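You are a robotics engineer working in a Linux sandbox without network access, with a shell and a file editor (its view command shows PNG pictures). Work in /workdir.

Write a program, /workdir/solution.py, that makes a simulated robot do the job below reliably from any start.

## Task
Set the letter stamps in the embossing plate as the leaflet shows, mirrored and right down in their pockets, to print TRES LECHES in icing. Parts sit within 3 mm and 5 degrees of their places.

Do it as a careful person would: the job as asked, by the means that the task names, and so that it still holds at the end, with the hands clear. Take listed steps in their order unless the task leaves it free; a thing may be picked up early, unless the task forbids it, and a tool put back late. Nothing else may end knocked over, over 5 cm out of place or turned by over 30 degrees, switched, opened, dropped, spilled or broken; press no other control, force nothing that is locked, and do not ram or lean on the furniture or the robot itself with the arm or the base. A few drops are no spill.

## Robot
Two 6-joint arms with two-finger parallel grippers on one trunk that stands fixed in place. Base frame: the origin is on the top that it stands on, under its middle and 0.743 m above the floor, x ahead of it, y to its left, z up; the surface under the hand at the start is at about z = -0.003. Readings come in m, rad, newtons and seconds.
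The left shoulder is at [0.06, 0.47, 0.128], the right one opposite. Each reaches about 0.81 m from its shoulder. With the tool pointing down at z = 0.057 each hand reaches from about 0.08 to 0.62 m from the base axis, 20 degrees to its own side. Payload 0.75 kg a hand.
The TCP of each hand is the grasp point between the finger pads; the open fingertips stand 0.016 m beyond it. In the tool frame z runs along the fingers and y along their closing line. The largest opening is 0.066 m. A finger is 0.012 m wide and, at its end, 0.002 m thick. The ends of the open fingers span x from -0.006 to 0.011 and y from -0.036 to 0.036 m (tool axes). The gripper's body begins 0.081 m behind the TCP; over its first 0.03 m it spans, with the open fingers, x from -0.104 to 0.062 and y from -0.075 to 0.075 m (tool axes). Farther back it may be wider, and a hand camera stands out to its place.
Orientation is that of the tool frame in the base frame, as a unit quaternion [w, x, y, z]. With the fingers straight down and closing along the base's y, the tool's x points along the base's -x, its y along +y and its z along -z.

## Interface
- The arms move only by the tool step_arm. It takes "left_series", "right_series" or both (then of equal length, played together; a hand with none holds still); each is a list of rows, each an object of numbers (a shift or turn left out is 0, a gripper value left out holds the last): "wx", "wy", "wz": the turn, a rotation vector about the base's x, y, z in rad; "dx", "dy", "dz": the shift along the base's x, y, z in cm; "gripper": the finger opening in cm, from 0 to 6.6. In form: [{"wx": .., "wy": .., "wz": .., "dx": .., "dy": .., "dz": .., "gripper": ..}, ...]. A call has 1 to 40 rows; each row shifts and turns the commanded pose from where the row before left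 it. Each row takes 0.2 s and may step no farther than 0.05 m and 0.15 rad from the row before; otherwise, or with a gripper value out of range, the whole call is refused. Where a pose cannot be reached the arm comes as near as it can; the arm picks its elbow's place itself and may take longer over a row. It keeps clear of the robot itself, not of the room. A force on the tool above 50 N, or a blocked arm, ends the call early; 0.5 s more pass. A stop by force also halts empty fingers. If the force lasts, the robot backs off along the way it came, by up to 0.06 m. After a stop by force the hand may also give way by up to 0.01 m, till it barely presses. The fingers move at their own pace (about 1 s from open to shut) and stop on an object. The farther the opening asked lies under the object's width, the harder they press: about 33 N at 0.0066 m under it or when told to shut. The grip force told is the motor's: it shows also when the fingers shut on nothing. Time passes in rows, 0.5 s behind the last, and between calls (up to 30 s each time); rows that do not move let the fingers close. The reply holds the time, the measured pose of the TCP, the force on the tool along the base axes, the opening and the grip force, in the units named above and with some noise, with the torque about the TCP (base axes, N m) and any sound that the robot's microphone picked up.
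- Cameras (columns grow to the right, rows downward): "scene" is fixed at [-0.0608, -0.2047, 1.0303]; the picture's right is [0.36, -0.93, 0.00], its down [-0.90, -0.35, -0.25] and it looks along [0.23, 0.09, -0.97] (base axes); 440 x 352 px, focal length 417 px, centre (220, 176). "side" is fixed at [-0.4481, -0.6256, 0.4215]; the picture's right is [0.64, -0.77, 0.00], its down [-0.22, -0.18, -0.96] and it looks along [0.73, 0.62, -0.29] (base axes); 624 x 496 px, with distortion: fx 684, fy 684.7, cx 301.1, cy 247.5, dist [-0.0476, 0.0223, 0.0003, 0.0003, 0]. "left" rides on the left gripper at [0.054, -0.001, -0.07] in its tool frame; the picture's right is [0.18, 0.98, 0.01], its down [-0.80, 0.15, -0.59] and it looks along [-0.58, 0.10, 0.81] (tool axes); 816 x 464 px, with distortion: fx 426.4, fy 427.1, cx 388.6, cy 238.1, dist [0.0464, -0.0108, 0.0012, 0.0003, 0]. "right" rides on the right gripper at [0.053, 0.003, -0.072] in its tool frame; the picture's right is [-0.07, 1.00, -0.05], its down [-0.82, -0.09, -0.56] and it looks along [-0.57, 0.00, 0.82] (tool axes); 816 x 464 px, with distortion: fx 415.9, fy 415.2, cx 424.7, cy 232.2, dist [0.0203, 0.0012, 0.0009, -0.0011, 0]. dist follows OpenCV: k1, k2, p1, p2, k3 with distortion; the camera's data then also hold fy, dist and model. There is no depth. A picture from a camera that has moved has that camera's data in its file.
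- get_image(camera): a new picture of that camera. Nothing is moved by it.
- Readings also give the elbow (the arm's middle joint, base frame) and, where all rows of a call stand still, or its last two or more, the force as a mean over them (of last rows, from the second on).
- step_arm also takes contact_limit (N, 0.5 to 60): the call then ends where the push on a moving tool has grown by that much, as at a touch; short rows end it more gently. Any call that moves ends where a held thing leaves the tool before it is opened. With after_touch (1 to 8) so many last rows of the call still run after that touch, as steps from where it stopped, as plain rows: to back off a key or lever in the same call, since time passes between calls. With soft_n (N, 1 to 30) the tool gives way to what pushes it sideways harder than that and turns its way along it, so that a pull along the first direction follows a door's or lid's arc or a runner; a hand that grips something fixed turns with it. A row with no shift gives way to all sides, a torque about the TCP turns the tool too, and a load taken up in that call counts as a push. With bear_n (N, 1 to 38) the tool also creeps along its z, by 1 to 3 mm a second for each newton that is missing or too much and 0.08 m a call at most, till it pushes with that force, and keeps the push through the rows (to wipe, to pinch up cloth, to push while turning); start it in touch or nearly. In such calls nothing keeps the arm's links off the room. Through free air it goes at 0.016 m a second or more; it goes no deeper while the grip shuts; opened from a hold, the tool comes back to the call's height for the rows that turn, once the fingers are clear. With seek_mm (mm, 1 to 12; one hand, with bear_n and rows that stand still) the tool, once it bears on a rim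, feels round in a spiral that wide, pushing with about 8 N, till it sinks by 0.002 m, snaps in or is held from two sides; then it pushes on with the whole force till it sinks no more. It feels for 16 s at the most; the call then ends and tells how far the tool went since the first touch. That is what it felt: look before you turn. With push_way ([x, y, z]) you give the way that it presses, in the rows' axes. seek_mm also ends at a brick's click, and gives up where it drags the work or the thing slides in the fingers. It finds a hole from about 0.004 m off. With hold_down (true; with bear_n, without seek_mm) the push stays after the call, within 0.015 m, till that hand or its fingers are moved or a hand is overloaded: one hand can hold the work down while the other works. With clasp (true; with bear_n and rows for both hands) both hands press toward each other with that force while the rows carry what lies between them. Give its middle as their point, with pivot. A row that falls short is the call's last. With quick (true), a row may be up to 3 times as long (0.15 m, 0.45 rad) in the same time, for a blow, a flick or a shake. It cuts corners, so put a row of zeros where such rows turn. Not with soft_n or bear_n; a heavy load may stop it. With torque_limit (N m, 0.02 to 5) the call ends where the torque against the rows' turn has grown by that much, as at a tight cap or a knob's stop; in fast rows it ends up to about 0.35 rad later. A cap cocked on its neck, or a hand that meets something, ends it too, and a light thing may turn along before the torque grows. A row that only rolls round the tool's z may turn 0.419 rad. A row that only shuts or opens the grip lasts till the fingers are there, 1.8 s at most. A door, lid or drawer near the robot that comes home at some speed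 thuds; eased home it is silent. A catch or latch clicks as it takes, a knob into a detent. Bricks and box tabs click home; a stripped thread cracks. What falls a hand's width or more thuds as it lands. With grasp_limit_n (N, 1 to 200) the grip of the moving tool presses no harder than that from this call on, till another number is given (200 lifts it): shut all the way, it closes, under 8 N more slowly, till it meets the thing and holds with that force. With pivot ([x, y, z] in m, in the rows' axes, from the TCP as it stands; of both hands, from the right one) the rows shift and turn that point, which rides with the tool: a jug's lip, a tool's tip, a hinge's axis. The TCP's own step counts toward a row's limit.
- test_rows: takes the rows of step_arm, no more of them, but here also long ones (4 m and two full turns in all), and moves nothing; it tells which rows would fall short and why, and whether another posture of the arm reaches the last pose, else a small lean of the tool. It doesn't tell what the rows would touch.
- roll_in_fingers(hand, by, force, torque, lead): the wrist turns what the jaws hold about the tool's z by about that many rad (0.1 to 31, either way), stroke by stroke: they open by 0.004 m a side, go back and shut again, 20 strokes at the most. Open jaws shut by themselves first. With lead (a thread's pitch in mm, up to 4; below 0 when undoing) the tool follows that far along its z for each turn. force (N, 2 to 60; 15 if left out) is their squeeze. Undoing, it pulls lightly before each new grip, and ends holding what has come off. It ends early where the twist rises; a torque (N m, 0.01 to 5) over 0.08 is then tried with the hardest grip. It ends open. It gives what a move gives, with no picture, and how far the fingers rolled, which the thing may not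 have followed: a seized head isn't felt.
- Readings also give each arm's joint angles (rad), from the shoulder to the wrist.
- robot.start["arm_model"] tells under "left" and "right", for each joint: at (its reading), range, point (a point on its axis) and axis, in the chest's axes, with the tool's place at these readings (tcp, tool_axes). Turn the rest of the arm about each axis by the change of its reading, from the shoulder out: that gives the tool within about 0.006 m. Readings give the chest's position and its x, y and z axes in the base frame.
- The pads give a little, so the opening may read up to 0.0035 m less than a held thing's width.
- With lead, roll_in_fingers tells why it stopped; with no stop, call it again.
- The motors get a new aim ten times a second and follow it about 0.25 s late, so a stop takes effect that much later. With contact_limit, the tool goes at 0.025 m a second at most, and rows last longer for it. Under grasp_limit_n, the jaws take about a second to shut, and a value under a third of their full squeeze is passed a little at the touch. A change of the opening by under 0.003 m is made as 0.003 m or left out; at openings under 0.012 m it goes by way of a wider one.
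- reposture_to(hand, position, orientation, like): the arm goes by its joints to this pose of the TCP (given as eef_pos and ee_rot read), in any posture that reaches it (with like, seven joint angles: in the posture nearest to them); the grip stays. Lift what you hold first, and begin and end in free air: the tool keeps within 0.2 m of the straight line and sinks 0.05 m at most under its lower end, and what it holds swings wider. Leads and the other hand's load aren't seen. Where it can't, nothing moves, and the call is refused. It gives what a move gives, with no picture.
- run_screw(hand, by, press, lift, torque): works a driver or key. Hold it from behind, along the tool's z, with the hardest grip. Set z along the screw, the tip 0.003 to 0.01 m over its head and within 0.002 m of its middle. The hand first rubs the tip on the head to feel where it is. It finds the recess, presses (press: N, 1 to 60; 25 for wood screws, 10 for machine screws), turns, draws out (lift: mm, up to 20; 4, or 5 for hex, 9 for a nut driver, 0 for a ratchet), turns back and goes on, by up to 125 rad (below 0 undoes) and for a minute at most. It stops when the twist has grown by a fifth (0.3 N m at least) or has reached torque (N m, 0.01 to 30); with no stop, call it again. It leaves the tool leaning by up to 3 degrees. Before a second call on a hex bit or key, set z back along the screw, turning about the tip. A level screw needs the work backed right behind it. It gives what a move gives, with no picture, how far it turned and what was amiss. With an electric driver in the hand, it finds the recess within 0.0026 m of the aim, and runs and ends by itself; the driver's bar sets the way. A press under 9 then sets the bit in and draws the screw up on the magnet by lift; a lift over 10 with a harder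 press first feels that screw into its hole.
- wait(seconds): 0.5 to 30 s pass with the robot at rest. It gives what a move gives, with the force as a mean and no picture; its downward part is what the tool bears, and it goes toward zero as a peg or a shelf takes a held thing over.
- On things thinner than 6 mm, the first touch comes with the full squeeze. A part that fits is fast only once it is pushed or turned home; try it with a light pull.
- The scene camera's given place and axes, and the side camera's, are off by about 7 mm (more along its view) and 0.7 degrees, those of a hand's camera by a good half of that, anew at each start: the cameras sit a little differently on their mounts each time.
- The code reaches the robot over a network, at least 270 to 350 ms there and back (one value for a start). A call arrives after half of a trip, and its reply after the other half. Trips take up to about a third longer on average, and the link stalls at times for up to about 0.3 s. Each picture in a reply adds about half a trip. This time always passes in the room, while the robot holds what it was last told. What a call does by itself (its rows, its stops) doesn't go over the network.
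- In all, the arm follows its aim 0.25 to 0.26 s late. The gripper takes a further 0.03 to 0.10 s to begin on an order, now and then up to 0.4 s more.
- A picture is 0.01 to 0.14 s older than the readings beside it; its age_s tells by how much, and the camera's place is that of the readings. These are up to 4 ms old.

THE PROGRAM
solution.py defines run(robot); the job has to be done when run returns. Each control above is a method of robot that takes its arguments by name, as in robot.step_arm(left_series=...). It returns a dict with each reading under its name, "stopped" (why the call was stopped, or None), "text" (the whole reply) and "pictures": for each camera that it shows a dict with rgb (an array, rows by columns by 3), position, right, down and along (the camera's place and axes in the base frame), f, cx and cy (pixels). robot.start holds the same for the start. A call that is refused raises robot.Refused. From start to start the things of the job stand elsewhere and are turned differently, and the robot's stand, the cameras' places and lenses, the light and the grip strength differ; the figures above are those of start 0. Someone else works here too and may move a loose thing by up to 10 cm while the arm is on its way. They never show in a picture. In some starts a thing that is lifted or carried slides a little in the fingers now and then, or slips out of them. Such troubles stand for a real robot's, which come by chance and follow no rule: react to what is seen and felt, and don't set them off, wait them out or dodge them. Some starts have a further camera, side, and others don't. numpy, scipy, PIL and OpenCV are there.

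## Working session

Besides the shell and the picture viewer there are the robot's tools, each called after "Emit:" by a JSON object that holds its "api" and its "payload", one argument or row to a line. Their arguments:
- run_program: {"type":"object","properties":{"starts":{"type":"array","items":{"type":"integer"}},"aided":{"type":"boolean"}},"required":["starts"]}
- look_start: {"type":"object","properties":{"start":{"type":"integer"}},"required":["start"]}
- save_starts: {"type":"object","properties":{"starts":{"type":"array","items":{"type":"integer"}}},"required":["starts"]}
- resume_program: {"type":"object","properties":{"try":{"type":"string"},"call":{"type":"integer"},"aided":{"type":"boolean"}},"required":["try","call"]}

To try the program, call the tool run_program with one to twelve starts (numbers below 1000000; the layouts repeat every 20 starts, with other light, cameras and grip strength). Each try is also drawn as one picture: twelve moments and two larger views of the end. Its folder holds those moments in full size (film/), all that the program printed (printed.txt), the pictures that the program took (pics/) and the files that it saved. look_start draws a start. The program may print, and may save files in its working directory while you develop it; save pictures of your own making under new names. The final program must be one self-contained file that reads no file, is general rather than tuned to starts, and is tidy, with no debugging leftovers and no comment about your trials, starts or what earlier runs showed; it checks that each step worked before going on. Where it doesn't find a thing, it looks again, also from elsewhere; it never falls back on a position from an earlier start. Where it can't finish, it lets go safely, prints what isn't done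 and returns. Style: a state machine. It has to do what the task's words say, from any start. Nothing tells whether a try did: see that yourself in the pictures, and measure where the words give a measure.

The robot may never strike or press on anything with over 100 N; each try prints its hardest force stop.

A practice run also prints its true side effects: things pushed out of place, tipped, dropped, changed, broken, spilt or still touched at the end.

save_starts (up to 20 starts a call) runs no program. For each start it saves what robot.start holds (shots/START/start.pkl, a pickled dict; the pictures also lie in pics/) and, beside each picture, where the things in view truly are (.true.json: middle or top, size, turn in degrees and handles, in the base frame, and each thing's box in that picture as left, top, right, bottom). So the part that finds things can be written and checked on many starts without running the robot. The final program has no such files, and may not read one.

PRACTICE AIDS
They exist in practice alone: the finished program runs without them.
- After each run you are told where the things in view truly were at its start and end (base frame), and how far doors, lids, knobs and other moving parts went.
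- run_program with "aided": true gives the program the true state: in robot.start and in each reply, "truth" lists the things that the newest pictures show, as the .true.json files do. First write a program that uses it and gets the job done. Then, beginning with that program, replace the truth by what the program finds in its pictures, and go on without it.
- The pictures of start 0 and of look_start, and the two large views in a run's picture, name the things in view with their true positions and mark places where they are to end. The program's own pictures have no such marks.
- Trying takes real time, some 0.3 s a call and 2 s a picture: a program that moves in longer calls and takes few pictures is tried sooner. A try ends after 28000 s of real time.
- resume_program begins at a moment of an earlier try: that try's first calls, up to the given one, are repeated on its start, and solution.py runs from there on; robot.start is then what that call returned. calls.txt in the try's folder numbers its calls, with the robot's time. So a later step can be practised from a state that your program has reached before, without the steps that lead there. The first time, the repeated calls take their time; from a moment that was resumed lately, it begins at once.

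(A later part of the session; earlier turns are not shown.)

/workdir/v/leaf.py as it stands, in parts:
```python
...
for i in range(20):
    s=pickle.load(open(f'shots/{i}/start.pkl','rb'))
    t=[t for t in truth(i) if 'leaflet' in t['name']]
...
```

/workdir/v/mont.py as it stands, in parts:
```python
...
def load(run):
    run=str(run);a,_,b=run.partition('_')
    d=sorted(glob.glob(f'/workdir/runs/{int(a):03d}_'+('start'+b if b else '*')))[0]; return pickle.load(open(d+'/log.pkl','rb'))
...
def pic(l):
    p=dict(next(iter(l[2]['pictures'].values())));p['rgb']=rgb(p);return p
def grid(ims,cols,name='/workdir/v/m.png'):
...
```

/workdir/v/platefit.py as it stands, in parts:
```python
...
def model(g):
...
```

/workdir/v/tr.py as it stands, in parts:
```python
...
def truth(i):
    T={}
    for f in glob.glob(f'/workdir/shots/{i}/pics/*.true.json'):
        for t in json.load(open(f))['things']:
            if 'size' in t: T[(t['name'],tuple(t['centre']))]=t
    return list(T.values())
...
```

View /workdir/v/m.png

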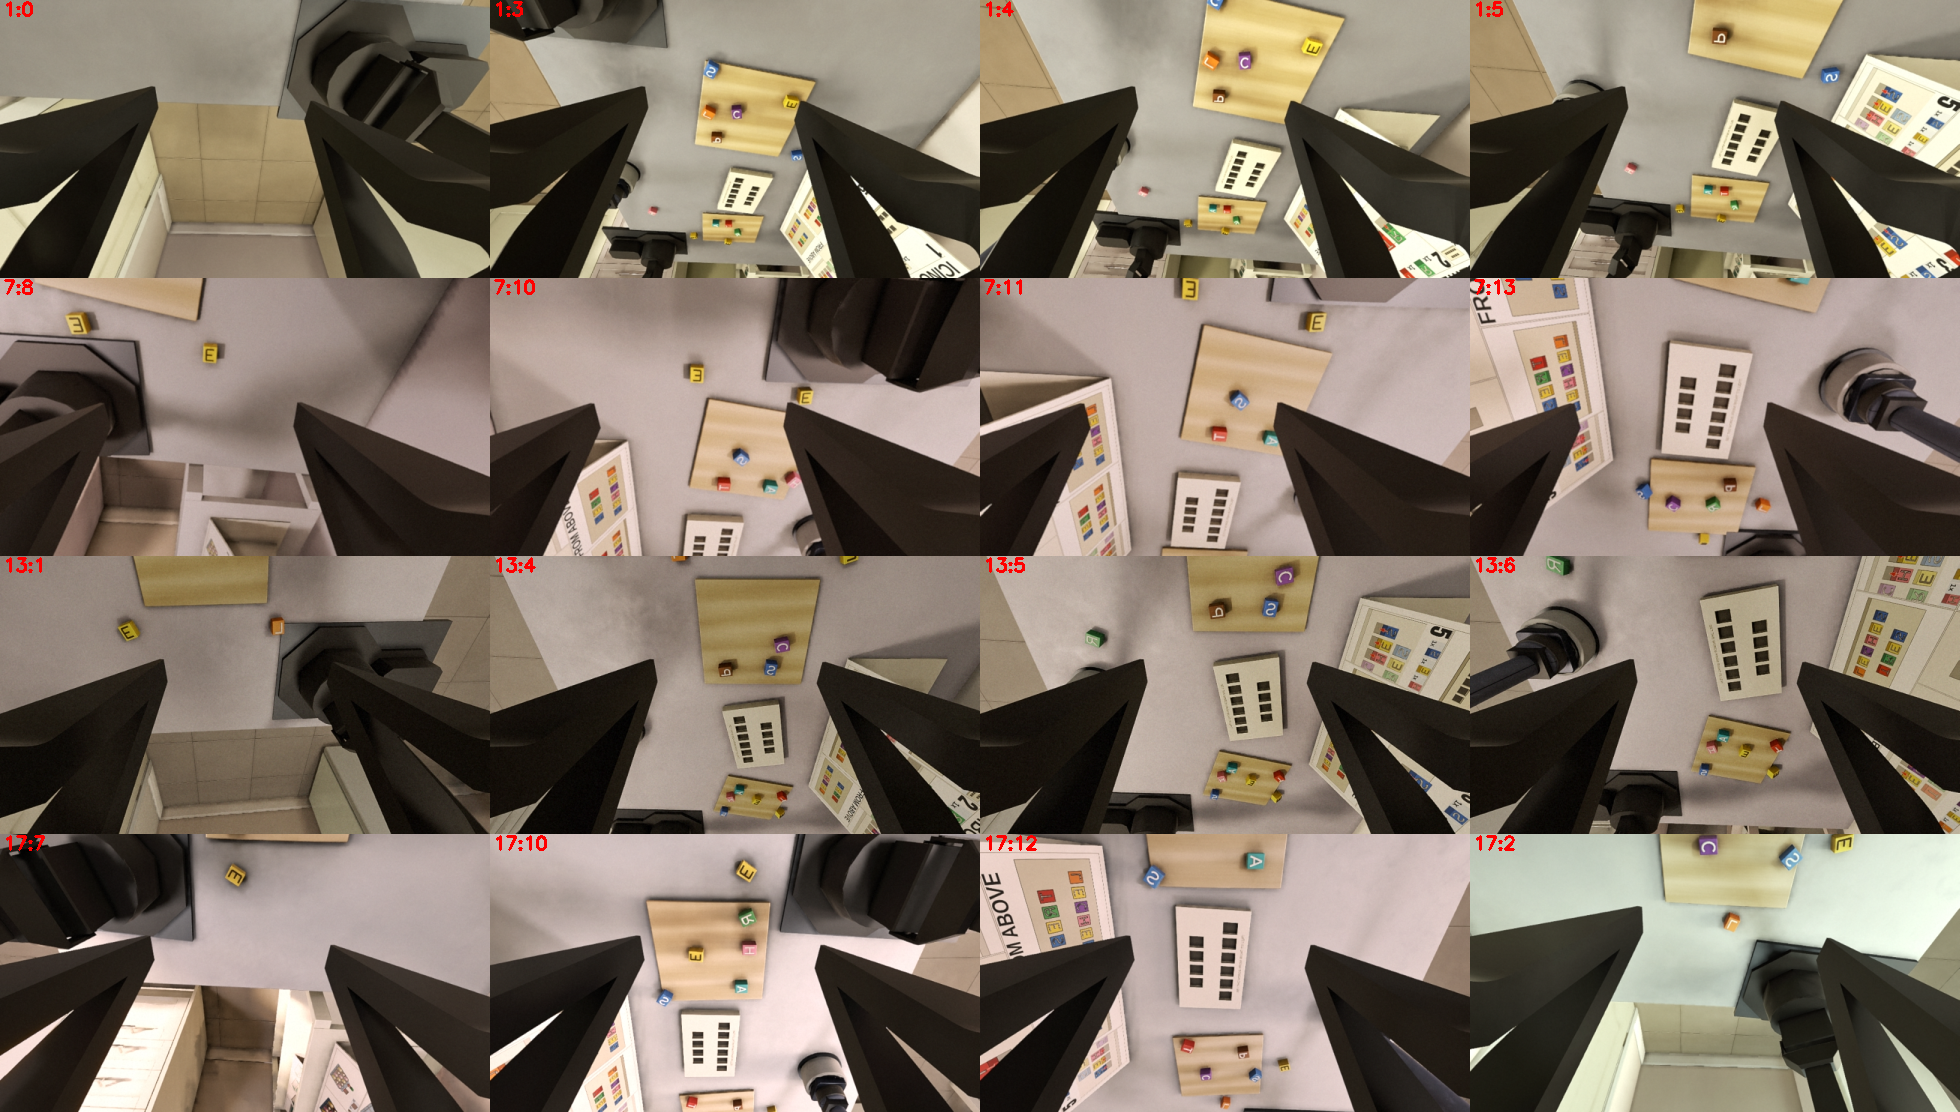

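View /workdir/v/m2.png

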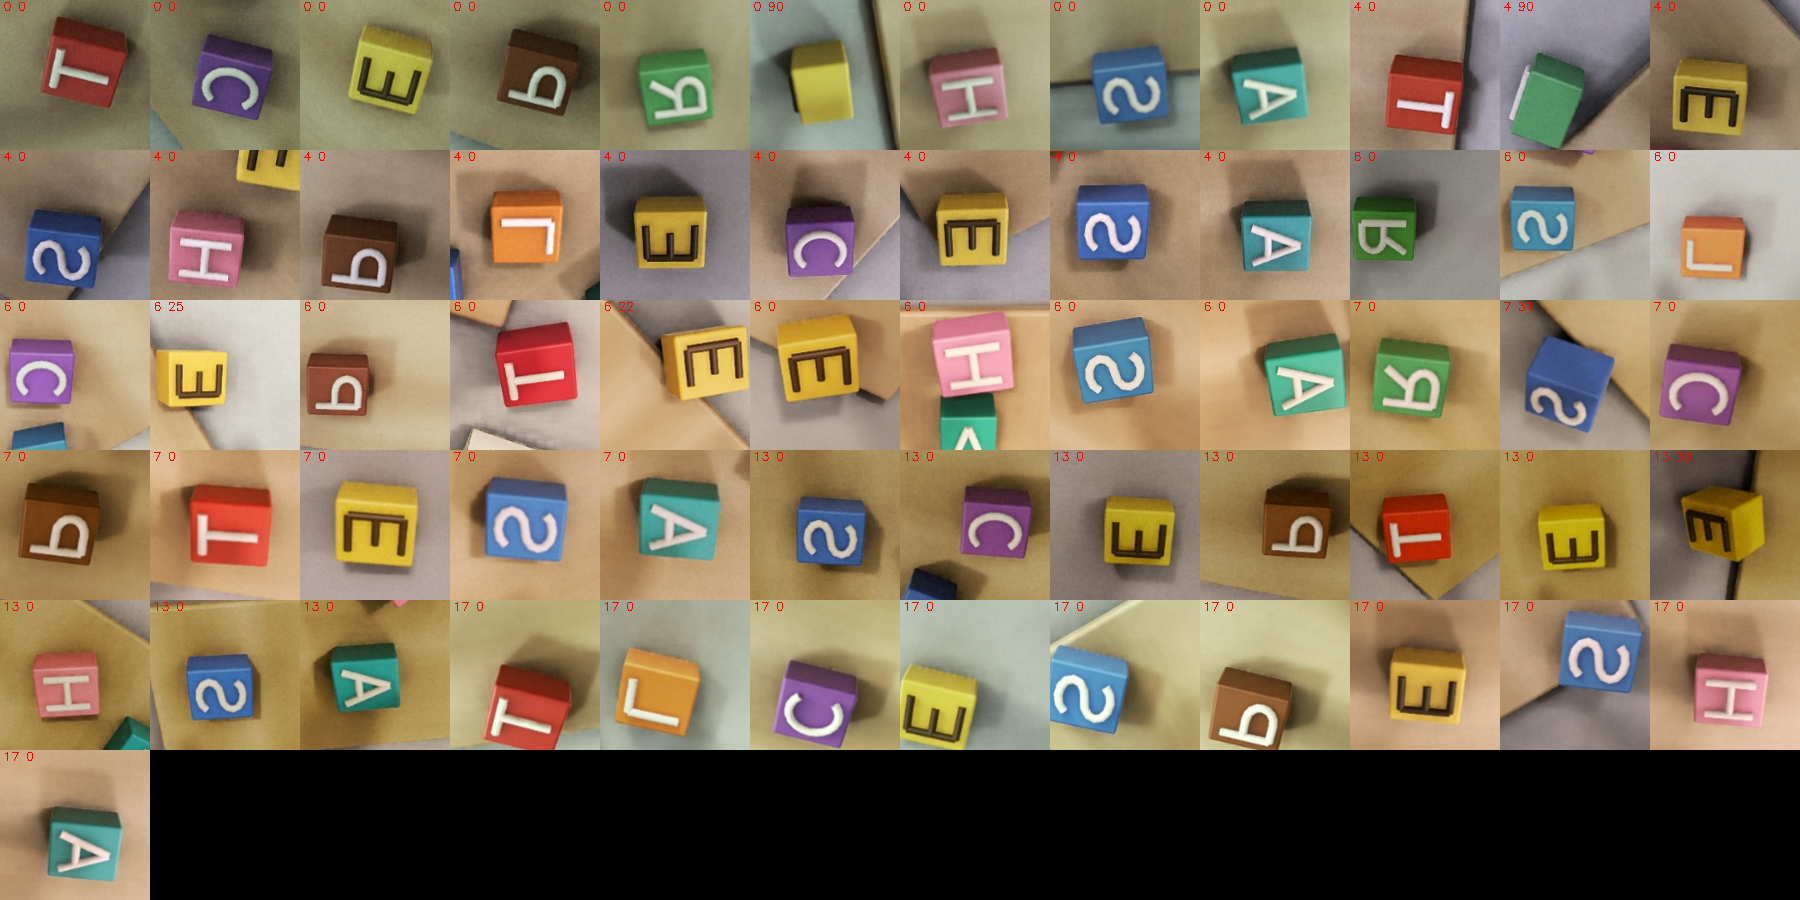

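```bash
cd /workdir; mkdir -p src
cat > src/10_geometry.py <<'E'
"""Sets the letter stamps of TRES LECHES into the embossing plate.

The hand cameras do all the measuring: models of the plate, the stamps and the
fingers are fitted to the edges in their pictures. A state machine takes the
letters in the leaflet's order and checks each step before it goes on.
"""
from collections import namedtuple
from dataclasses import dataclass, field
from itertools import product

import cv2
import numpy as np
from scipy.optimize import least_squares
from scipy.spatial.transform import Rotation

MM = 0.001
DEG = np.pi / 180
X, Y, Z = np.eye(3)


# ---------------------------------------------------------------- geometry

def turn(vector):
    return Rotation.from_rotvec(vector).as_matrix()


def turn_vector(rotation):
    return Rotation.from_matrix(rotation[:3, :3]).as_rotvec()


def make_pose(rotation=np.eye(3), position=(0, 0, 0)):
    pose = np.eye(4)
    pose[:3, :3], pose[:3, 3] = rotation, position
    return pose


def inverse(pose):
    return make_pose(pose[:3, :3].T, -pose[:3, :3].T @ pose[:3, 3])


def carry(pose, points):
    return np.asarray(points) @ pose[:3, :3].T + pose[:3, 3]


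def shifted(pose, shift):
    return make_pose(pose[:3, :3], pose[:3, 3] + shift)


def stepped(pose, step):
    """The pose turned about its origin by step[:3] and shifted by step[3:]."""
    return make_pose(turn(step[:3]) @ pose[:3, :3], pose[:3, 3] + step[3:])


def step_between(start, end):
    return np.r_[turn_vector(end[:3, :3] @ start[:3, :3].T), end[:3, 3] - start[:3, 3]]


def length(vectors):
    return np.linalg.norm(vectors, axis=-1)


def unit(vectors):
    return vectors / np.maximum(length(vectors), 1e-12)[..., None]


def angle_between(a, b):
    return np.arccos(np.clip(unit(a) @ unit(b), -1, 1))


def heading(vector):
    return np.arctan2(vector[1], vector[0])


def wrapped(angle):
    return (angle + np.pi) % (2 * np.pi) - np.pi


def pointing_down(yaw):
    """The tool's orientation with the fingers down and its camera facing along yaw."""
    return turn(yaw * Z) @ turn(np.pi * Y)


# -------------------------------------------------------------- kinematics

class Kinematics:
    """A six-joint arm with a spherical wrist, sized from the robot's arm model."""

    def __init__(self, model, chest):
        points = np.array(model["point"])
        upper_arm = points[3] - points[1]
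        self.shoulder = points[1] + chest
        self.upper = length(upper_arm)
        self.fore = length(points[5] - points[3])
        self.hand = length(model["tcp"] - points[5])
        outward = np.cross(model["axis"][1], Z)
        self.crank = np.arctan2(upper_arm @ outward, upper_arm[2]) - model["at"][1]
        self.limits = np.delete(np.array(model["range"]), 2, axis=0)

    def forward(self, joints):
        waist = turn(joints[0] * Z)
        upper = waist @ turn((joints[1] + self.crank) * Y)
        fore = waist @ turn((joints[1] + joints[2]) * Y)
        tool = fore @ Rotation.from_euler("ZYZ", joints[3:]).as_matrix()
        reach = upper[:, 2] * self.upper + fore[:, 2] * self.fore + tool[:, 2] * self.hand
        return make_pose(tool, self.shoulder + reach)

    def wrist(self, pose):
        return pose[:3, 3] - pose[:3, 2] * self.hand - self.shoulder

    def joints(self, pose):
        wrist = self.wrist(pose)
        span = min(length(wrist), self.upper + self.fore - 1e-6)
        lean = angle_between(wrist, Z)
        excess = self.upper ** 2 - self.fore ** 2
        upper = lean - np.arccos((span ** 2 + excess) / (2 * span * self.upper))
        fore = lean + np.arccos((span ** 2 - excess) / (2 * span * self.fore))
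        hand = (turn(heading(wrist) * Z) @ turn(fore * Y)).T @ pose[:3, :3]
        return np.array([heading(wrist), upper - self.crank, fore - upper + self.crank,
                         np.arctan2(hand[1, 2], hand[0, 2]), np.arccos(np.clip(hand[2, 2], -1, 1)),
                         np.arctan2(hand[2, 1], -hand[2, 0])])

    def reaches(self, pose, slack=1.0):
        """Whether the pose is in reach with room left for corrections."""
        joints = self.joints(pose)
        margin = slack * np.array([0.1, 0.05, 0.1, 0.1, 0.05, 0.15])
        return bool(length(self.wrist(pose)) < self.upper + self.fore - slack * 0.025
                    and np.all(joints > self.limits[:, 0] + margin)
                    and np.all(joints < self.limits[:, 1] - margin)
                    and joints[4] > 0.25 * slack and abs(joints[3]) < 1.9)


E
cat > src/20_view.py <<'E'
# ------------------------------------------------- pictures and edge fitting

# Points on a model's visible edges. 'across' points to the side that is
# brighter (polarity 1), darker (-1) or just of another colour (0).
Edges = namedtuple("Edges", "points along across polarity weight")
Fit = namedtuple("Fit", "pose edges seen support error")


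def edge(start, end, count, across, polarity=0, weight=1.0, inset=0.12):
    start, end = np.asarray(start, float), np.asarray(end, float)
    share = inset + (1 - 2 * inset) * (np.arange(count)[:, None] + 0.5) / count
    ones = np.ones(count)
    return Edges(start + share * (end - start), np.outer(ones, unit(end - start)),
                 np.outer(ones, across), polarity * ones, weight * ones)


def join(parts):
    return Edges(*map(np.concatenate, zip(*parts)))


def select(edges, chosen):
    return Edges(*(column[chosen] for column in edges))


def sample(image, pixels):
    """The image's values at the pixels; zero outside it."""
    grid = np.clip(pixels, -1e4, 1e4).astype(np.float32)
    values = cv2.remap(image, grid.reshape(len(grid), -1, 2), None, cv2.INTER_LINEAR)
    return values.reshape(grid.shape[:-1] + image.shape[2:])


class View:
    """A picture with its lens, the camera's pose and the part that no finger hides."""

    def __init__(self, picture, pose):
        self.pose = pose
        self.focal = np.array([picture["f"], picture.get("fy", picture["f"])])
        self.centre = np.array([picture["cx"], picture["cy"]])
        self.distortion = np.array(picture.get("dist", np.zeros(5)), float)
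        self.image = cv2.GaussianBlur(np.asarray(picture["rgb"], np.float32), (0, 0), 0.8)
        self.slopes = [cv2.Sobel(self.image, -1, *order, scale=1 / 8) for order in ((1, 0), (0, 1))]
        self.free = np.zeros(self.image.shape[:2], np.uint8)
        self.free[3:-3, 3:-3] = 1

    @property
    def eye(self):
        return self.pose[:3, 3]

    def project(self, points):
        local = carry(inverse(self.pose), points)
        depth = np.maximum(local[..., 2], 1e-4)
        x, y = local[..., 0] / depth, local[..., 1] / depth
        k1, k2, p1, p2, _ = self.distortion
        r2 = x * x + y * y
        near = np.minimum(r2, 2.5)
        radial = 1 + k1 * near + k2 * near * near
        skew = np.stack([2 * p1 * x * y + p2 * (r2 + 2 * x * x), 2 * p2 * x * y + p1 * (r2 + 2 * y * y)], -1)
        return (np.stack([x * radial, y * radial], -1) + skew * (r2 < 2.5)[..., None]) * self.focal + self.centre

    def ray(self, pixel):
        flat = ((np.asarray(pixel, float) - self.centre) / self.focal).reshape(1, 1, 2)
        x, y = cv2.undistortPoints(flat, np.eye(3), self.distortion)[0, 0]
        return unit(self.pose[:3, :3] @ [x, y, 1])

    def at_height(self, pixel, height):
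        ray = self.ray(pixel)
        return self.eye + ray * (height - self.eye[2]) / min(ray[2], -1e-3)

    def scale_at(self, points):
        """Pixels per metre."""
        return self.focal[0] / np.maximum(carry(inverse(self.pose), points)[..., 2], 0.01)

    def cover(self, corners, margin=0):
        """The pixels that a convex body covers."""
        mask = np.zeros_like(self.free)
        hull = cv2.convexHull(np.clip(self.project(corners), -2e4, 2e4).round().astype(np.int32))
        cv2.fillConvexPoly(mask, hull, 1)
        if margin:
            cv2.polylines(mask, [hull], True, 1, 2 * margin)
        return mask

    def without(self, bodies, margin=3):
        free = self.free.copy()
        for corners in bodies:
            free[self.cover(corners, margin) > 0] = 0
        return free

    def sees(self, points):
        return sample(self.free, self.project(points)) > 0

    def contrast(self, pixels, normals, polarity):
        """How strongly the picture has an edge of that direction and polarity there."""
        right, down = (sample(slope, pixels) for slope in self.slopes)
        across = right * normals[..., :1] + down * normals[..., 1:]
        along = down * normals[..., :1] - right * normals[..., 1:]
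        strength = np.where(polarity == 0, length(across) / np.sqrt(3), polarity * across.mean(-1))
        return np.maximum(strength, 0) * (length(along) < 0.5 * length(across))

    def trace(self, pose, edges):
        """The edge points in space and in the picture, with their normals in the picture."""
        points = carry(pose, edges.points)
        pixels = self.project(points)
        along = self.project(carry(pose, edges.points + 1e-4 * edges.along)) - pixels
        across = self.project(carry(pose, edges.points + 1e-4 * edges.across)) - pixels
        normals = unit(along[:, ::-1] * [-1, 1])
        return points, pixels, normals * np.where((normals * across).sum(1) < 0, -1, 1)[:, None]


def find_edges(view, pixels, normals, polarity, span, free):
    """Searches along each normal; gives the offset and the strength of the edge found."""
    offsets = np.arange(-np.ceil(span) - 1, np.ceil(span) + 1.5)
    line = pixels[:, None] + offsets[None, :, None] * normals[:, None]
    contrast = view.contrast(line, normals[:, None], polarity[:, None])
    before, middle, after = contrast[:, :-2], contrast[:, 1:-1], contrast[:, 2:]
    peaks = (middle >= before) & (middle > after) & (sample(free, line[:, 1:-1]) > 0)
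    merit = peaks * np.sqrt(middle) * np.exp(-0.7 * (offsets[1:-1] / span) ** 2)
    best = np.arange(len(pixels)), merit.argmax(1)
    bend = np.maximum(2 * middle[best] - before[best] - after[best], 1e-6)
    fraction = np.clip((after[best] - before[best]) / (2 * bend), -0.5, 0.5)
    return offsets[1:-1][best[1]] + fraction, middle[best] * peaks[best]


def fit_edges(view, pose, outline, spans, spread, prior=None, free=None):
    """Moves the pose till the model's outline lies on the picture's edges.

    outline(eye) gives the edges seen from a point in the model's frame, spans
    are the search ranges in pixels, and spread tells how far the pose may be
    expected to lie from the prior (three turns, three shifts).
    """
    prior = pose if prior is None else prior
    free = view.free if free is None else free
    stiffness = np.diag(1 / np.square(spread))
    for span in spans:
        edges = outline(carry(inverse(pose), view.eye))
        points, pixels, normals = view.trace(pose, edges)
        seen = sample(free, pixels) > 0
        offset, strength = find_edges(view, pixels, normals, edges.polarity, span, free)
        clarity = seen * np.clip((strength - 1.0) / 2.5, 0, 1)
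        gain = np.stack([((view.project(points + 1e-4 * axis) - pixels) * normals).sum(1) / 1e-4
                         for axis in np.eye(3)], 1)
        jacobian = np.hstack([np.cross(points - pose[:3, 3], gain), gain])
        pull = stiffness @ step_between(pose, prior)
        step = np.zeros(6)
        for tolerance in span * np.array([0.8, 0.5, 0.35, 0.3]):
            miss = offset - jacobian @ step
            weight = clarity * edges.weight / (1 + (miss / tolerance) ** 2) ** 2 / (0.3 + 0.2 * span) ** 2
            information = jacobian.T @ (jacobian * weight[:, None]) + stiffness
            step = np.linalg.solve(information, jacobian.T @ (weight * offset) + pull)
        pose = stepped(pose, step)
    support = clarity * np.exp(-0.5 * ((offset - jacobian @ step) / (0.5 * spans[-1])) ** 2)
    return Fit(pose, edges, seen, support, np.sqrt(np.diag(np.linalg.inv(information))))


def share_found(fit, chosen=True):
    """The share of the visible edge points, of all or of those chosen, that the picture bears out."""
    weight = fit.edges.weight * fit.seen * chosen
    return (weight * fit.support).sum() / max(weight.sum(), 1e-6)


def ground_grid(low, high, cell, height):
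    x, y = np.meshgrid(np.arange(low[0], high[0], cell), np.arange(low[1], high[1], cell), indexing="ij")
    return np.stack([x, y, np.full_like(x, height)], -1)


E
cat > src/30_plate.py <<'E'
# ---------------------------------------------------------------- the plate
# Its frame: the origin amid the top face, x to the reader's right, y away from the reader.

WORDS = ("TRES", "LECHES")
PLATE_HALF = np.array([98, 60]) * MM
PLATE_HEIGHT = 19 * MM
POCKET_HALF = np.array([10.4, 12.4]) * MM
POCKET_DEPTH = 8 * MM
POCKET_PITCH = 27 * MM
ROW_OFFSETS = (28 * MM, -28 * MM)

# In the leaflet's order: each word is set from right to left.
LETTERS = "".join(WORDS)
POCKETS = np.array([[((len(word) - 1) / 2 - place) * POCKET_PITCH, row, 0]
                    for word, row in zip(WORDS, ROW_OFFSETS) for place in range(len(word))])
SIDES = ((X, Y), (-X, Y), (Y, X), (-Y, X))


def rectangle(centre, half, spacing, **looks):
    half = np.r_[half, 0]
    return join([edge(centre + (out - along) * half, centre + (out + along) * half,
                      int(2 * along @ half / spacing), out, **looks) for out, along in SIDES])


PLATE_BORDER = rectangle(np.zeros(3), PLATE_HALF, 4 * MM, weight=0.5, inset=0.03)
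POCKET_RIMS = join([rectangle(centre, POCKET_HALF, 3 * MM, polarity=1) for centre in POCKETS])


def plate_outline(eye):
    return join([PLATE_BORDER, POCKET_RIMS])


def bold_plate_outline(eye):
    """Without the far rims, which a wide search may mistake for the edges of the pockets' floors."""
    near = ((eye - POCKET_RIMS.points) * POCKET_RIMS.across).sum(1) > -0.15 * eye[2]
    return join([PLATE_BORDER, select(POCKET_RIMS, near)])


def plate_pattern(yaw, cell):
    """How bright the plate and a strip around it are from above, and where that is known."""
    reach = np.ceil(0.135 / cell) * cell
    local = ground_grid([-reach] * 2, [reach + cell / 2] * 2, cell, 0) @ turn(yaw * Z)
    outside = (np.abs(local[..., :2]) - PLATE_HALF).max(-1)
    pattern = np.where(outside < 0, 1.0, 0.55)
    for centre in POCKETS:
        pattern[(np.abs(local - centre)[..., :2] < POCKET_HALF).all(-1)] = 0.1
    known = outside < 16 * MM
    return (pattern * known).astype(np.float32), known.astype(np.float32)


def plate_guesses(view, height, free, count=4):
    """Likely poses of the plate, from correlating its pattern with the picture laid flat."""
    cell = 2.5 * MM
    grid = ground_grid((-0.1, -0.45), (0.65, 0.45), cell, height)
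    pixels = view.project(grid)
    valid = (sample(free, pixels) > 0).astype(np.float32)
    tone = sample(view.image, pixels).min(-1) * valid / 255
    best, best_yaw = np.zeros_like(tone), np.zeros_like(tone)
    for yaw in np.arange(-150, -29, 4) * DEG:
        pattern, known = plate_pattern(yaw, cell)
        area, p, pp, t, tt, pt = (cv2.filter2D(image, -1, kernel, borderType=cv2.BORDER_CONSTANT)
                                  for image, kernel in ((valid, known), (valid, pattern), (valid, pattern ** 2),
                                                        (tone, known), (tone ** 2, known), (tone, pattern)))
        area = np.maximum(area, 1)
        variance = np.maximum(pp - p * p / area, 1) * np.maximum(tt - t * t / area, 1)
        merit = (pt - p * t / area) / np.sqrt(variance) * np.minimum(area / (0.3 * known.sum()), 1)
        best_yaw[merit > best] = yaw
        best = np.maximum(best, merit)
    for _ in range(count):
        peak = np.unravel_index(best.argmax(), best.shape)
        yield make_pose(turn(best_yaw[peak] * Z), grid[peak])
        best[length(grid - grid[peak]) < 15 * MM] = 0


def fit_plate(view, guess, free, doubt):
    """The plate near a guess, or None; doubt scales how far off the camera's pose may be."""
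    spread = np.array([doubt * DEG, doubt * DEG, 10 * DEG, 10 * MM, 10 * MM, 2 * doubt * MM])
    wide = np.clip(5 * MM * view.scale_at(guess[:3, 3]), 6, 16)
    rough = fit_edges(view, guess, bold_plate_outline, (wide, wide, wide / 2, 3), spread, free=free)
    fit = fit_edges(view, rough.pose, plate_outline, (3, 2, 2), spread, guess, free)
    rims = fit.edges.polarity == 1
    if fit.support.sum() > 45 and share_found(fit, ~rims) > 0.4 and share_found(fit) > 0.68:
        return fit
    return None


def find_plate(view, height, guess=None, hidden_by=(), doubt=1.0):
    """The plate's fit, looked for at the guess first and then all over the picture, or None."""
    free = view.without(hidden_by)
    fit = None if guess is None else fit_plate(view, guess, free, doubt)
    if fit is not None and share_found(fit) > 0.85:
        return fit
    fits = [fit] + [fit_plate(view, other, free, doubt) for other in plate_guesses(view, height, free)]
    return max(filter(None, fits), key=lambda found: (2 * found.support - found.seen).sum(), default=None)


E
cat > v/lib.py <<'E'
import sys,glob;sys.path.insert(0,'/workdir/v')
from mont import *
import time
for _f in sorted(glob.glob('/workdir/src/*.py')): exec(compile(open(_f).read(),_f,'exec'))
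np.set_printoptions(linewidth=200,suppress=True)
def campose(p): return make_pose(Rotation.from_matrix(np.array([p['right'],p['down'],p['along']]).T).as_matrix(),p['position'])
def toolpose(r,h):
    q=r[h+'_ee_rot'];return make_pose(Rotation.from_quat([*q[1:],q[0]]).as_matrix(),r[h+'_eef_pos'])
def shots(run):
    L=load(run);last=L[0][2]
    for i,l in enumerate(L):
        if 'left_eef_pos' in l[2]: last=l[2]
        if l[0]=='get_image' and l[1]['camera'] in('left','right'): yield i,l[1]['camera'],l[1].get('tag'),pic(l),last,l[2].get('truth')
def draw(view,fit,zoom=1,box=None):
    im=cv2.resize(np.clip(view.image,0,255).astype(np.uint8)[:,:,::-1],None,fx=zoom,fy=zoom,interpolation=cv2.INTER_CUBIC)
    if fit is None: return im
    for u,s,k in zip(view.project(carry(fit.pose,fit.edges.points)),fit.support,fit.seen):
        if k: cv2.circle(im,tuple(np.round((u+.5)*zoom-.5).astype(int)),1,(0,255,0) if s>.5 else (255,0,255),-1)
    if box: im=cv2.getRectSubPix(im,(box,box),tuple(np.round(view.project(fit.pose[:3,3])*zoom)))
    return im
STARTS5=[0,1,4,6,7,8,13,14,16,17]
E
cat > v/fing.py <<'E'
exec(open('/workdir/v/lib.py').read())
# finger silhouette lines in the tool frame
def outline_for(g,w):
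    P=[]
    for s in (1,-1):
        y=s*w/2
        P+=[edge([g[0],y,.016],[g[1],y,.016],8,[0,-s,0],1,inset=.2),
            edge([g[1],y,.016],[g[1]+g[2],y,-.024],16,[-1,0,0],1,inset=.08),
            edge([g[0],y+s*g[3],.016],[g[0]+g[4],y+s*(g[3]+g[5]),-.004],16,[1,0,1],1,inset=.1)]
    return join(P)
g=np.array([6,-6,0,2,4,8])*MM
D=[]
for i in range(40):
    s=pickle.load(open(f'shots/{i}/start.pkl','rb'))
    for h in ('left','right'):
        if (i+(h=='left'))%2: continue
        p=s['pictures'][h];D.append([View(p,inverse(toolpose(s,h))@campose(p)),s[h+'_width'],np.eye(4)])
# back-project the dark outline on the finger's inner plane
im=np.full((700,1500,3),255,np.uint8)
for v,w,_ in D[:16]:
    m=(v.image.max(-1)<55).astype(np.uint8);m=cv2.morphologyEx(m,cv2.MORPH_OPEN,np.ones((3,3)))
    for c in cv2.findContours(m,cv2.RETR_EXTERNAL,cv2.CHAIN_APPROX_NONE)[0]:
        if len(c)<500: continue
        for u in c[::2,0]:
            r=v.ray(u);s=np.sign(r[1]);P=v.eye+r*(s*w/2-v.eye[1])/r[1]
            cv2.circle(im,(int(np.clip(400+(s>0)*700+P[0]*8000,-9,2000)),int(np.clip(450+P[2]*8000,-9,2000))),1,(0,0,0),-1)
for k in (400,1100):
    for a in range(-40,41,10): cv2.line(im,(k+a*8,0),(k+a*8,700),(0,0,255) if a==0 else (255,200,200))
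for a in range(-50,31,10): cv2.line(im,(0,450+a*8),(1500,450+a*8),(0,0,255) if a==0 else (255,200,200))
cv2.imwrite('v/m.png',cv2.resize(im,None,fx=.7,fy=.7,interpolation=cv2.INTER_AREA))
E
python3 v/fing.py
```

```text
(no output)
```

View /workdir/v/m.png

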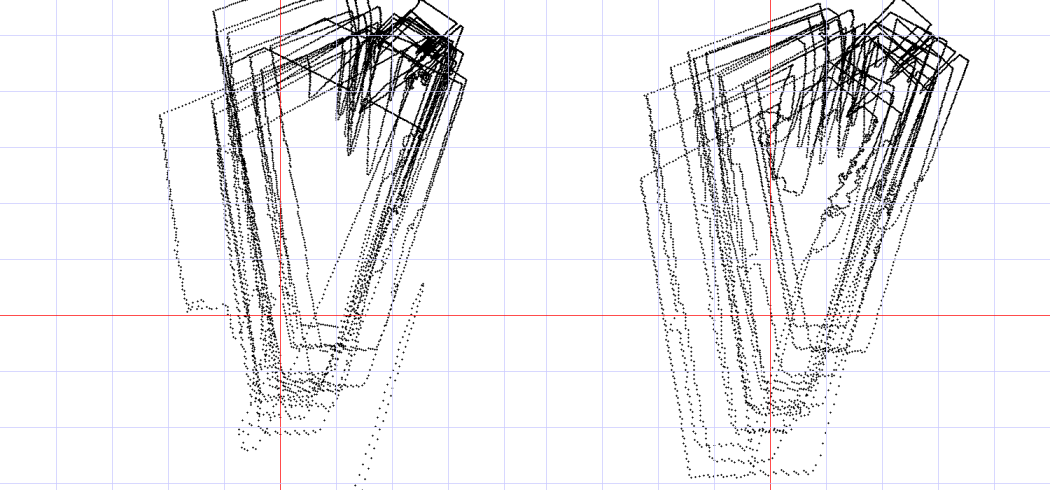

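```bash
cd /workdir; cat > v/fing.py <<'E'
exec(open('/workdir/v/lib.py').read())
def outline_for(g,w):
    P=[]
    for s in (1,-1):
        y=s*(w/2+g[6])
        P+=[edge([g[0],y,.016],[g[1],y,.016],10,[0,-s,0],1,inset=.15),
            edge([g[1],y,.016],[g[1]+g[2],y,-.014],14,[-1,0,0],1,inset=.08),
            edge([g[0],y+s*g[3],.016],[g[0]+g[4],y+s*(g[3]+g[5]),-.014],14,[1,0,1],1,inset=.08)]
    return join(P)
g=np.array([7,-2.5,-4,1.5,5,12,0])*MM
D=[]
for i in range(40):
    s=pickle.load(open(f'shots/{i}/start.pkl','rb'))
    for h in ('left','right'):
        p=s['pictures'][h];D.append([View(p,inverse(toolpose(s,h))@campose(p)),s[h+'_width'],np.eye(4)])
E=[[View(p,D[0][0].pose),r[h+'_width']] for i,h,t,p,r,_ in shots(4) if i in (6,85,87)]
def resid(v,w,pose,g,span):
    e=outline_for(g,w);pts,px,n=v.trace(pose,e);off,st=find_edges(v,px,n,e.polarity,span,v.free);ok=st>4
    u=px+off[:,None]*n
    return lambda g,pose:((v.project(carry(pose,outline_for(g,w).points))-u)*n).sum(1)[ok]
for it in range(5):
    for d in D:
        f=fit_edges(d[0],d[2],lambda e:outline_for(g,d[1]),(50,30,12,6) if it<2 else (5,3,2),np.r_[[.4*DEG]*3,[4*MM]*3],np.eye(4));d[2]=f.pose;d[3:]=[share_found(f)]
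    A=[];b=[]
    for k,d in enumerate(D):
        fs=[resid(d[0],d[1],d[2],g,[10,6,4,3,2][it])]+([resid(v,w,d[2],g,[25,15,8,4,3][it]) for v,w in E]*3 if k==0 else [])
        F=lambda z:np.concatenate([f(g+z[:7],stepped(d[2],z[7:])) for f in fs]+[step_between(np.eye(4),stepped(d[2],z[7:]))/np.r_[[.4*DEG]*3,[3*MM]*3]])
        r0=F(np.zeros(13));J=np.array([(F(e*1e-5)-r0)/1e-5 for e in np.eye(13)]).T;w=1/np.sqrt(1+(r0/[8,4,2,1,.7][it])**2);J*=w[:,None];r0=r0*w
        Pn=np.eye(len(r0))-J[:,7:]@np.linalg.pinv(J[:,7:]);A.append(Pn@J[:,:7]);b.append(Pn@r0)
    g=g-np.linalg.lstsq(np.vstack(A),np.concatenate(b),rcond=None)[0]
    S=np.array([step_between(np.eye(4),d[2]) for d in D]);print((g/MM).round(2),np.percentile([d[3] for d in D],[0,5,50]).round(2))
print(S.mean(0)/np.r_[[DEG]*3,[MM]*3],S.std(0)/np.r_[[DEG]*3,[MM]*3],abs(S).max(0)/np.r_[[DEG]*3,[MM]*3],[(k//2,round(d[3],2)) for k,d in enumerate(D) if d[3]<.8])
E
python3 v/fing.py
```

```text
[ 8.69 -1.89 -4.79 -0.27  6.   12.96 -0.17] [0.65 0.7  0.82]
[ 8.75 -1.79 -4.93 -0.19  6.18 12.58 -0.21] [0.9  0.97 0.99]
[ 8.63 -1.98 -4.94 -0.32  6.25 12.38 -0.13] [0.84 0.89 0.97]
[ 8.36 -2.27 -4.93 -0.24  6.43 11.87 -0.02] [0.85 0.89 0.97]
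[ 8.16 -2.47 -4.93 -0.23  6.56 11.49  0.04] [0.85 0.89 0.97]
[ 0.00398594  0.00903513  0.00565539  0.1825446  -0.63702327 -0.5632562 ] [0.37308707 0.21794584 0.24383616 3.54648816 2.20237222 4.18582384] [ 1.15280159  0.55956567  0.64042648 11.63061912  5.53618038 12.34773346] []
```

```bash
cd /workdir; cat > src/25_fingers.py <<'E'
# -------------------------------------------------------------- the fingers
# In the tool's frame.

FULL_OPENING = 66 * MM
FINGERTIPS = np.array([2.5, 0, 16]) * MM


def on_finger(points, side, opening):
    """Points given in mm, y outward from a finger's pad, in the tool's frame."""
    return (np.array(points) * MM + opening / 2 * Y) * [1, side, 1]


def finger_outline(opening):
    parts = []
    for side in (1, -1):
        front, back, back_root, front_root = on_finger(
            [(8.2, 0, 16), (-2.5, 0, 16), (-7.4, 0, -14), (14.7, 11.3, -14)], side, opening)
        parts += [edge(front, back, 10, -side * Y, 1), edge(back, back_root, 14, -X, 1),
                  edge(front, front_root, 14, X + Z, 1)]
    return join(parts)


def finger_bodies(opening):
    blade = [(8.2, 0, 16), (-2.5, 0, 16), (-14.2, 0, -55), (23.6, 0, -55), (23.6, 27, -55), (-14.2, 27, -55)]
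    root = [(x, y, z) for x in (-10, 19) for y, z in ((10, -28), (29, -30), (40, -42), (40, -55), (10, -55))]
    return [on_finger(body, side, opening) for body in (blade, root) for side in (1, -1)]


def locate_camera(picture, mount, opening):
    """The camera's true pose on the tool, from where it sees the fingers, and how sure that is."""
    outline = finger_outline(opening)
    fit = fit_edges(View(picture, mount), np.eye(4), lambda eye: outline, (50, 50, 30, 12, 6, 3, 2),
                    np.r_[[0.4 * DEG] * 3, [4 * MM] * 3])
    return inverse(fit.pose) @ mount, share_found(fit)


E
cat > v/cal.py <<'E'
exec(open('/workdir/v/lib.py').read())
ims=[];M=None
for i,h,t,p,r,_ in shots(4):
    if i in (6,85,87):
        if M is None: M=locate_camera(p,inverse(toolpose(r,h))@campose(p),r[h+'_width'])[0]
        v=View(p,M);f=v.without(finger_bodies(r[h+'_width']));im=draw(v,None);im[f==0,2]=150;ims.append(cv2.resize(im,None,fx=.6,fy=.6))
grid(ims,3)
OUT={}
for st in STARTS5:
    from tr import truth
    pl=[t for t in truth(st) if 'plate' in t['name']][0];P0=make_pose(turn(pl['yaw']*DEG*Z),np.r_[pl['centre'][:2],pl['foot_top_z'][1]])
    S=list(shots(f'5_{st}'));t0=time.time()
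    for h in ('left','right'):
        ms=[(locate_camera(p,inverse(toolpose(r,h))@campose(p),r[h+'_width'])) for i,hh,t,p,r,_ in S if hh==h and t in('survey','plate')]
        good=[m for m,s in ms if s>.75];M=make_pose(Rotation.from_matrix([m[:3,:3] for m in good]).mean().as_matrix(),np.median([m[:3,3] for m in good],0))
        N=[inverse(toolpose(r,h))@campose(p) for i,hh,t,p,r,_ in S if hh==h];N=make_pose(Rotation.from_matrix([m[:3,:3] for m in N]).mean().as_matrix(),np.median([m[:3,3] for m in N],0))
        obs=[];txt=''
        for i,hh,t,p,r,_ in S:
            if hh==h and t in('survey','plate') and (t=='plate' or p['along'][1]*r[h+'_eef_pos'][1]<0):
                T=campose(p)@inverse(N);v=View(p,T@M);v.free=v.without([carry(T,b) for b in finger_bodies(r[h+'_width'])])
                f=find_plate(v,.014,doubt=3)
                if f is None: txt+=' --';continue
                txt+=f' {share_found(f):.2f}/{length(f.pose[:3,3]-P0[:3,3])/MM:.0f}'
                obs.append((T,inverse(v.pose)@f.pose,f.error,t))
        print(st,h[0],len(good),(np.std([m[:3,3] for m in good],0)/MM).round(2),txt,round(time.time()-t0))
        OUT[st,h]=dict(M=M,N=N,obs=obs,P0=P0)
pickle.dump(OUT,open('v/cal.pkl','wb'))
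E
python3 v/cal.py
```

```text
0 l 11 [0.05 0.1  0.04]  0.97/29 0.98/21 0.98/15 0.97/12 0.94/6 0.97/5 0.88/6 0.95/3 0.97/2 8
0 r 11 [0.05 0.13 0.08]  0.86/20 0.89/15 0.90/11 0.90/8 0.85/5 0.89/5 0.81/4 0.90/3 0.91/3 17
1 l 11 [0.05 0.08 0.04]  -- -- 0.84/38 0.81/31 0.89/22 0.95/16 0.92/14 0.92/15 0.89/12 9
1 r 11 [0.06 0.1  0.05]  0.97/22 0.96/18 0.97/13 0.89/9 0.98/9 0.99/4 0.90/3 0.95/6 0.96/5 17
4 l 9 [0.05 0.12 0.05]  0.97/41 0.97/32 0.96/23 0.94/15 0.97/14 0.99/10 0.92/9 0.95/10 0.98/8 9
4 r 11 [0.03 0.06 0.03]  0.96/19 0.96/11 0.95/9 0.94/9 0.96/6 0.98/4 0.94/5 0.99/3 0.99/3 17
6 l 11 [0.03 0.13 0.04]  0.96/47 0.96/41 0.97/35 0.93/29 0.96/21 0.97/15 0.90/13 0.96/12 0.98/8 8
6 r 11 [0.05 0.1  0.04]  -- 0.97/63 0.96/51 0.95/37 0.96/25 0.96/17 0.96/12 0.98/14 0.98/9 17
7 l 11 [0.05 0.22 0.08]  0.94/21 0.94/19 0.94/16 0.92/13 0.89/9 0.93/6 0.89/7 0.93/6 0.95/4 8
7 r 11 [0.04 0.14 0.07]  0.91/31 0.93/17 0.93/8 0.93/8 0.90/3 0.92/6 0.88/6 0.93/2 0.94/3 17
8 l 11 [0.23 0.17 0.64]  0.93/31 0.93/18 0.92/11 0.91/10 0.96/5 0.96/7 0.95/6 0.97/3 0.97/4 8
8 r 11 [0.05 0.11 0.05]  0.91/29 0.92/28 0.92/23 0.87/19 0.94/13 0.96/10 0.86/8 0.96/8 0.97/5 16
13 l 10 [0.07 0.12 0.03]  0.97/36 0.98/28 0.97/22 0.96/16 0.97/11 0.99/10 0.90/8 0.95/7 0.98/6 8
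13 r 11 [0.05 0.12 0.03]  0.92/31 0.92/29 0.91/23 0.91/16 0.93/12 0.97/9 0.92/6 0.93/8 0.92/5 16
14 l 11 [0.06 0.07 0.03]  0.81/54 0.76/42 0.76/36 0.76/30 0.87/20 0.88/18 0.88/15 0.91/15 0.90/13 8
14 r 11 [0.05 0.16 0.05]  0.92/9 0.90/7 0.87/6 0.81/6 0.95/3 0.96/3 0.85/2 0.92/3 0.96/3 16
16 l 11 [0.14 0.13 0.47]  0.95/33 0.95/26 0.96/20 0.94/13 0.95/8 0.96/5 0.93/6 0.98/6 0.94/5 8
16 r 10 [0.04 0.07 0.05]  0.91/41 0.90/22 0.88/8 0.86/8 0.92/12 0.94/2 0.89/7 0.93/9 0.96/7 16
17 l 11 [0.11 0.18 0.07]  0.93/28 0.94/9 0.94/16 0.94/22 0.92/17 0.95/21 0.87/18 0.92/16 0.95/17 8
17 r 11 [0.04 0.08 0.03]  0.93/31 0.94/26 0.94/22 0.90/21 0.92/16 0.95/11 0.86/12 0.94/13 0.96/10 16
```

View /workdir/v/m.png

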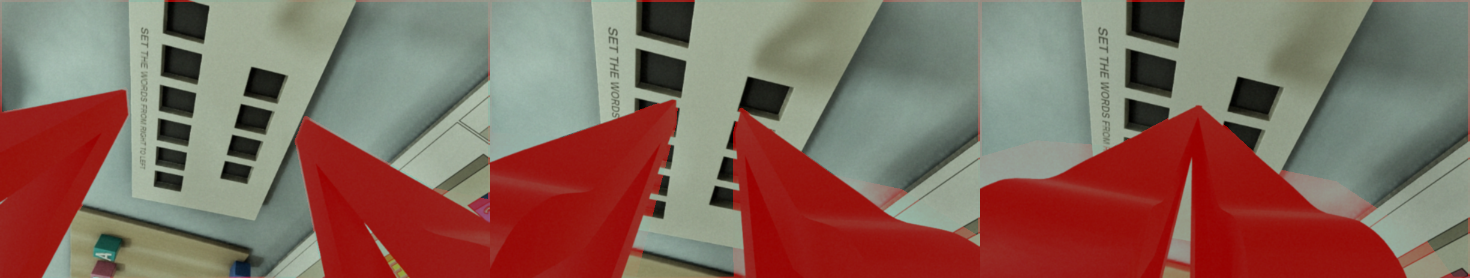

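```bash
cd /workdir
cat > v/cal2.py <<'E'
exec(open('/workdir/v/lib.py').read())
OUT=pickle.load(open('v/cal.pkl','rb'));s0=pickle.load(open('shots/0/start.pkl','rb'))
K={h:Kinematics(s0['arm_model'][h],np.array([0,0,.128])) for h in('left','right')}
U=np.r_[[DEG]*3,[MM]*3]
def model(k,T,z,M):
    q=k.joints(T);r=length(k.wrist(T)[:2])
    q=q+z[:6]+np.r_[0,z[18]*(r-.4)/.2,z[19]*(np.sin(q[1]+q[2])-.9)/.2,0,0,0]
    return stepped(k.forward(q),z[12:18])@stepped(M,z[6:12])
for name,sp in [('joints',np.r_[[2*DEG]*6,[.4*DEG]*3,[1*MM]*3,[1e-6]*6,1e-6,1e-6]),
                ('+shift',np.r_[[2*DEG]*6,[.4*DEG]*3,[1*MM]*3,[1e-6]*3,[10*MM]*3,1e-6,1e-6]),
                ('+shift+sag',np.r_[[2*DEG]*6,[.4*DEG]*3,[1*MM]*3,[1e-6]*3,[10*MM]*3,DEG,DEG]),
                ('+tool',np.r_[[2*DEG]*6,[3*DEG]*3,[6*MM]*3,[1e-6]*6,1e-6,1e-6]),
                ('all',np.r_[[2*DEG]*6,[3*DEG]*3,[6*MM]*3,[2*DEG]*3,[10*MM]*3,DEG,DEG])]:
    R=[];ZZ=[]
    for (st,h),o in OUT.items():
        def res(z,raw=False):
            P=stepped(o['P0'],np.r_[0,0,z[20],z[21:24]]);out=[]
            for T,C,e,t in o['obs']:
                d=step_between(P,model(K[h],T,z,o['M'])@C)
                if raw: out+= [d/U] if t=='plate' else []
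                else: out.append(d/np.sqrt((2*e)**2+(np.r_[[.1]*3,[.3]*3]*U)**2))
            return np.array(out) if raw else np.r_[np.concatenate(out),z[:20]/sp,z[20]/(.3*DEG),z[21:]/(.3*MM)]
        z=least_squares(res,np.zeros(24),x_scale=np.r_[sp,.005,[3e-4]*3],max_nfev=8).x;R.append(res(z,True));ZZ.append(z)
    R=np.vstack(R);print(name,'rms',R.std(0).round(2),'max',abs(R).max(0).round(1));print('    ',(np.sqrt(np.mean(np.square(ZZ),0))[:20]/np.r_[[DEG]*6,U,U,DEG,DEG]).round(1))
    if name=='+shift+sag': print('    ',(np.mean(ZZ,0)[:20]/np.r_[[DEG]*6,U,U,DEG,DEG]).round(1))
E
python3 v/cal2.py
```

```text
joints rms [0.18 0.17 0.04 0.15 0.22 0.27] max [0.9 0.6 0.1 0.5 0.8 0.9]
     [1.1 0.5 0.7 2.6 1.4 2.4 0.3 0.3 0.1 1.  0.4 0.5 0.  0.  0.  0.  0.  0.  0.  0. ]
+shift rms [0.11 0.17 0.03 0.13 0.18 0.18] max [0.5 0.6 0.1 0.3 0.6 0.5]
     [0.7 0.5 0.6 2.6 1.3 2.3 0.3 0.2 0.1 1.  0.4 0.  0.  0.  0.  7.1 2.9 0.7 0.  0. ]
+shift+sag rms [0.1  0.17 0.03 0.14 0.18 0.17] max [0.5 0.6 0.1 0.3 0.6 0.5]
     [0.7 0.6 0.8 2.6 1.3 2.3 0.3 0.2 0.1 1.  0.4 0.  0.  0.  0.  7.4 3.  0.8 0.1 0.1]
     [ 0.2 -0.3  0.5 -1.   0.2 -0.6 -0.1 -0.2 -0.   1.  -0.2  0.  -0.   0.   0.   3.6  1.2  0.2  0.  -0. ]
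+tool rms [0.18 0.18 0.04 0.15 0.22 0.27] max [1.  0.6 0.1 0.5 0.7 0.9]
     [1.1 0.5 0.6 2.6 1.3 0.9 0.3 0.3 1.6 1.1 1.5 1.2 0.  0.  0.  0.  0.  0.  0.  0. ]
all rms [0.07 0.1  0.04 0.13 0.17 0.18] max [0.2 0.3 0.2 0.3 0.5 0.6]
     [0.7 0.6 0.7 2.6 1.3 0.7 0.3 0.3 1.3 1.2 1.1 1.  0.2 0.2 0.6 7.7 3.  0.8 0.1 0.1]
```

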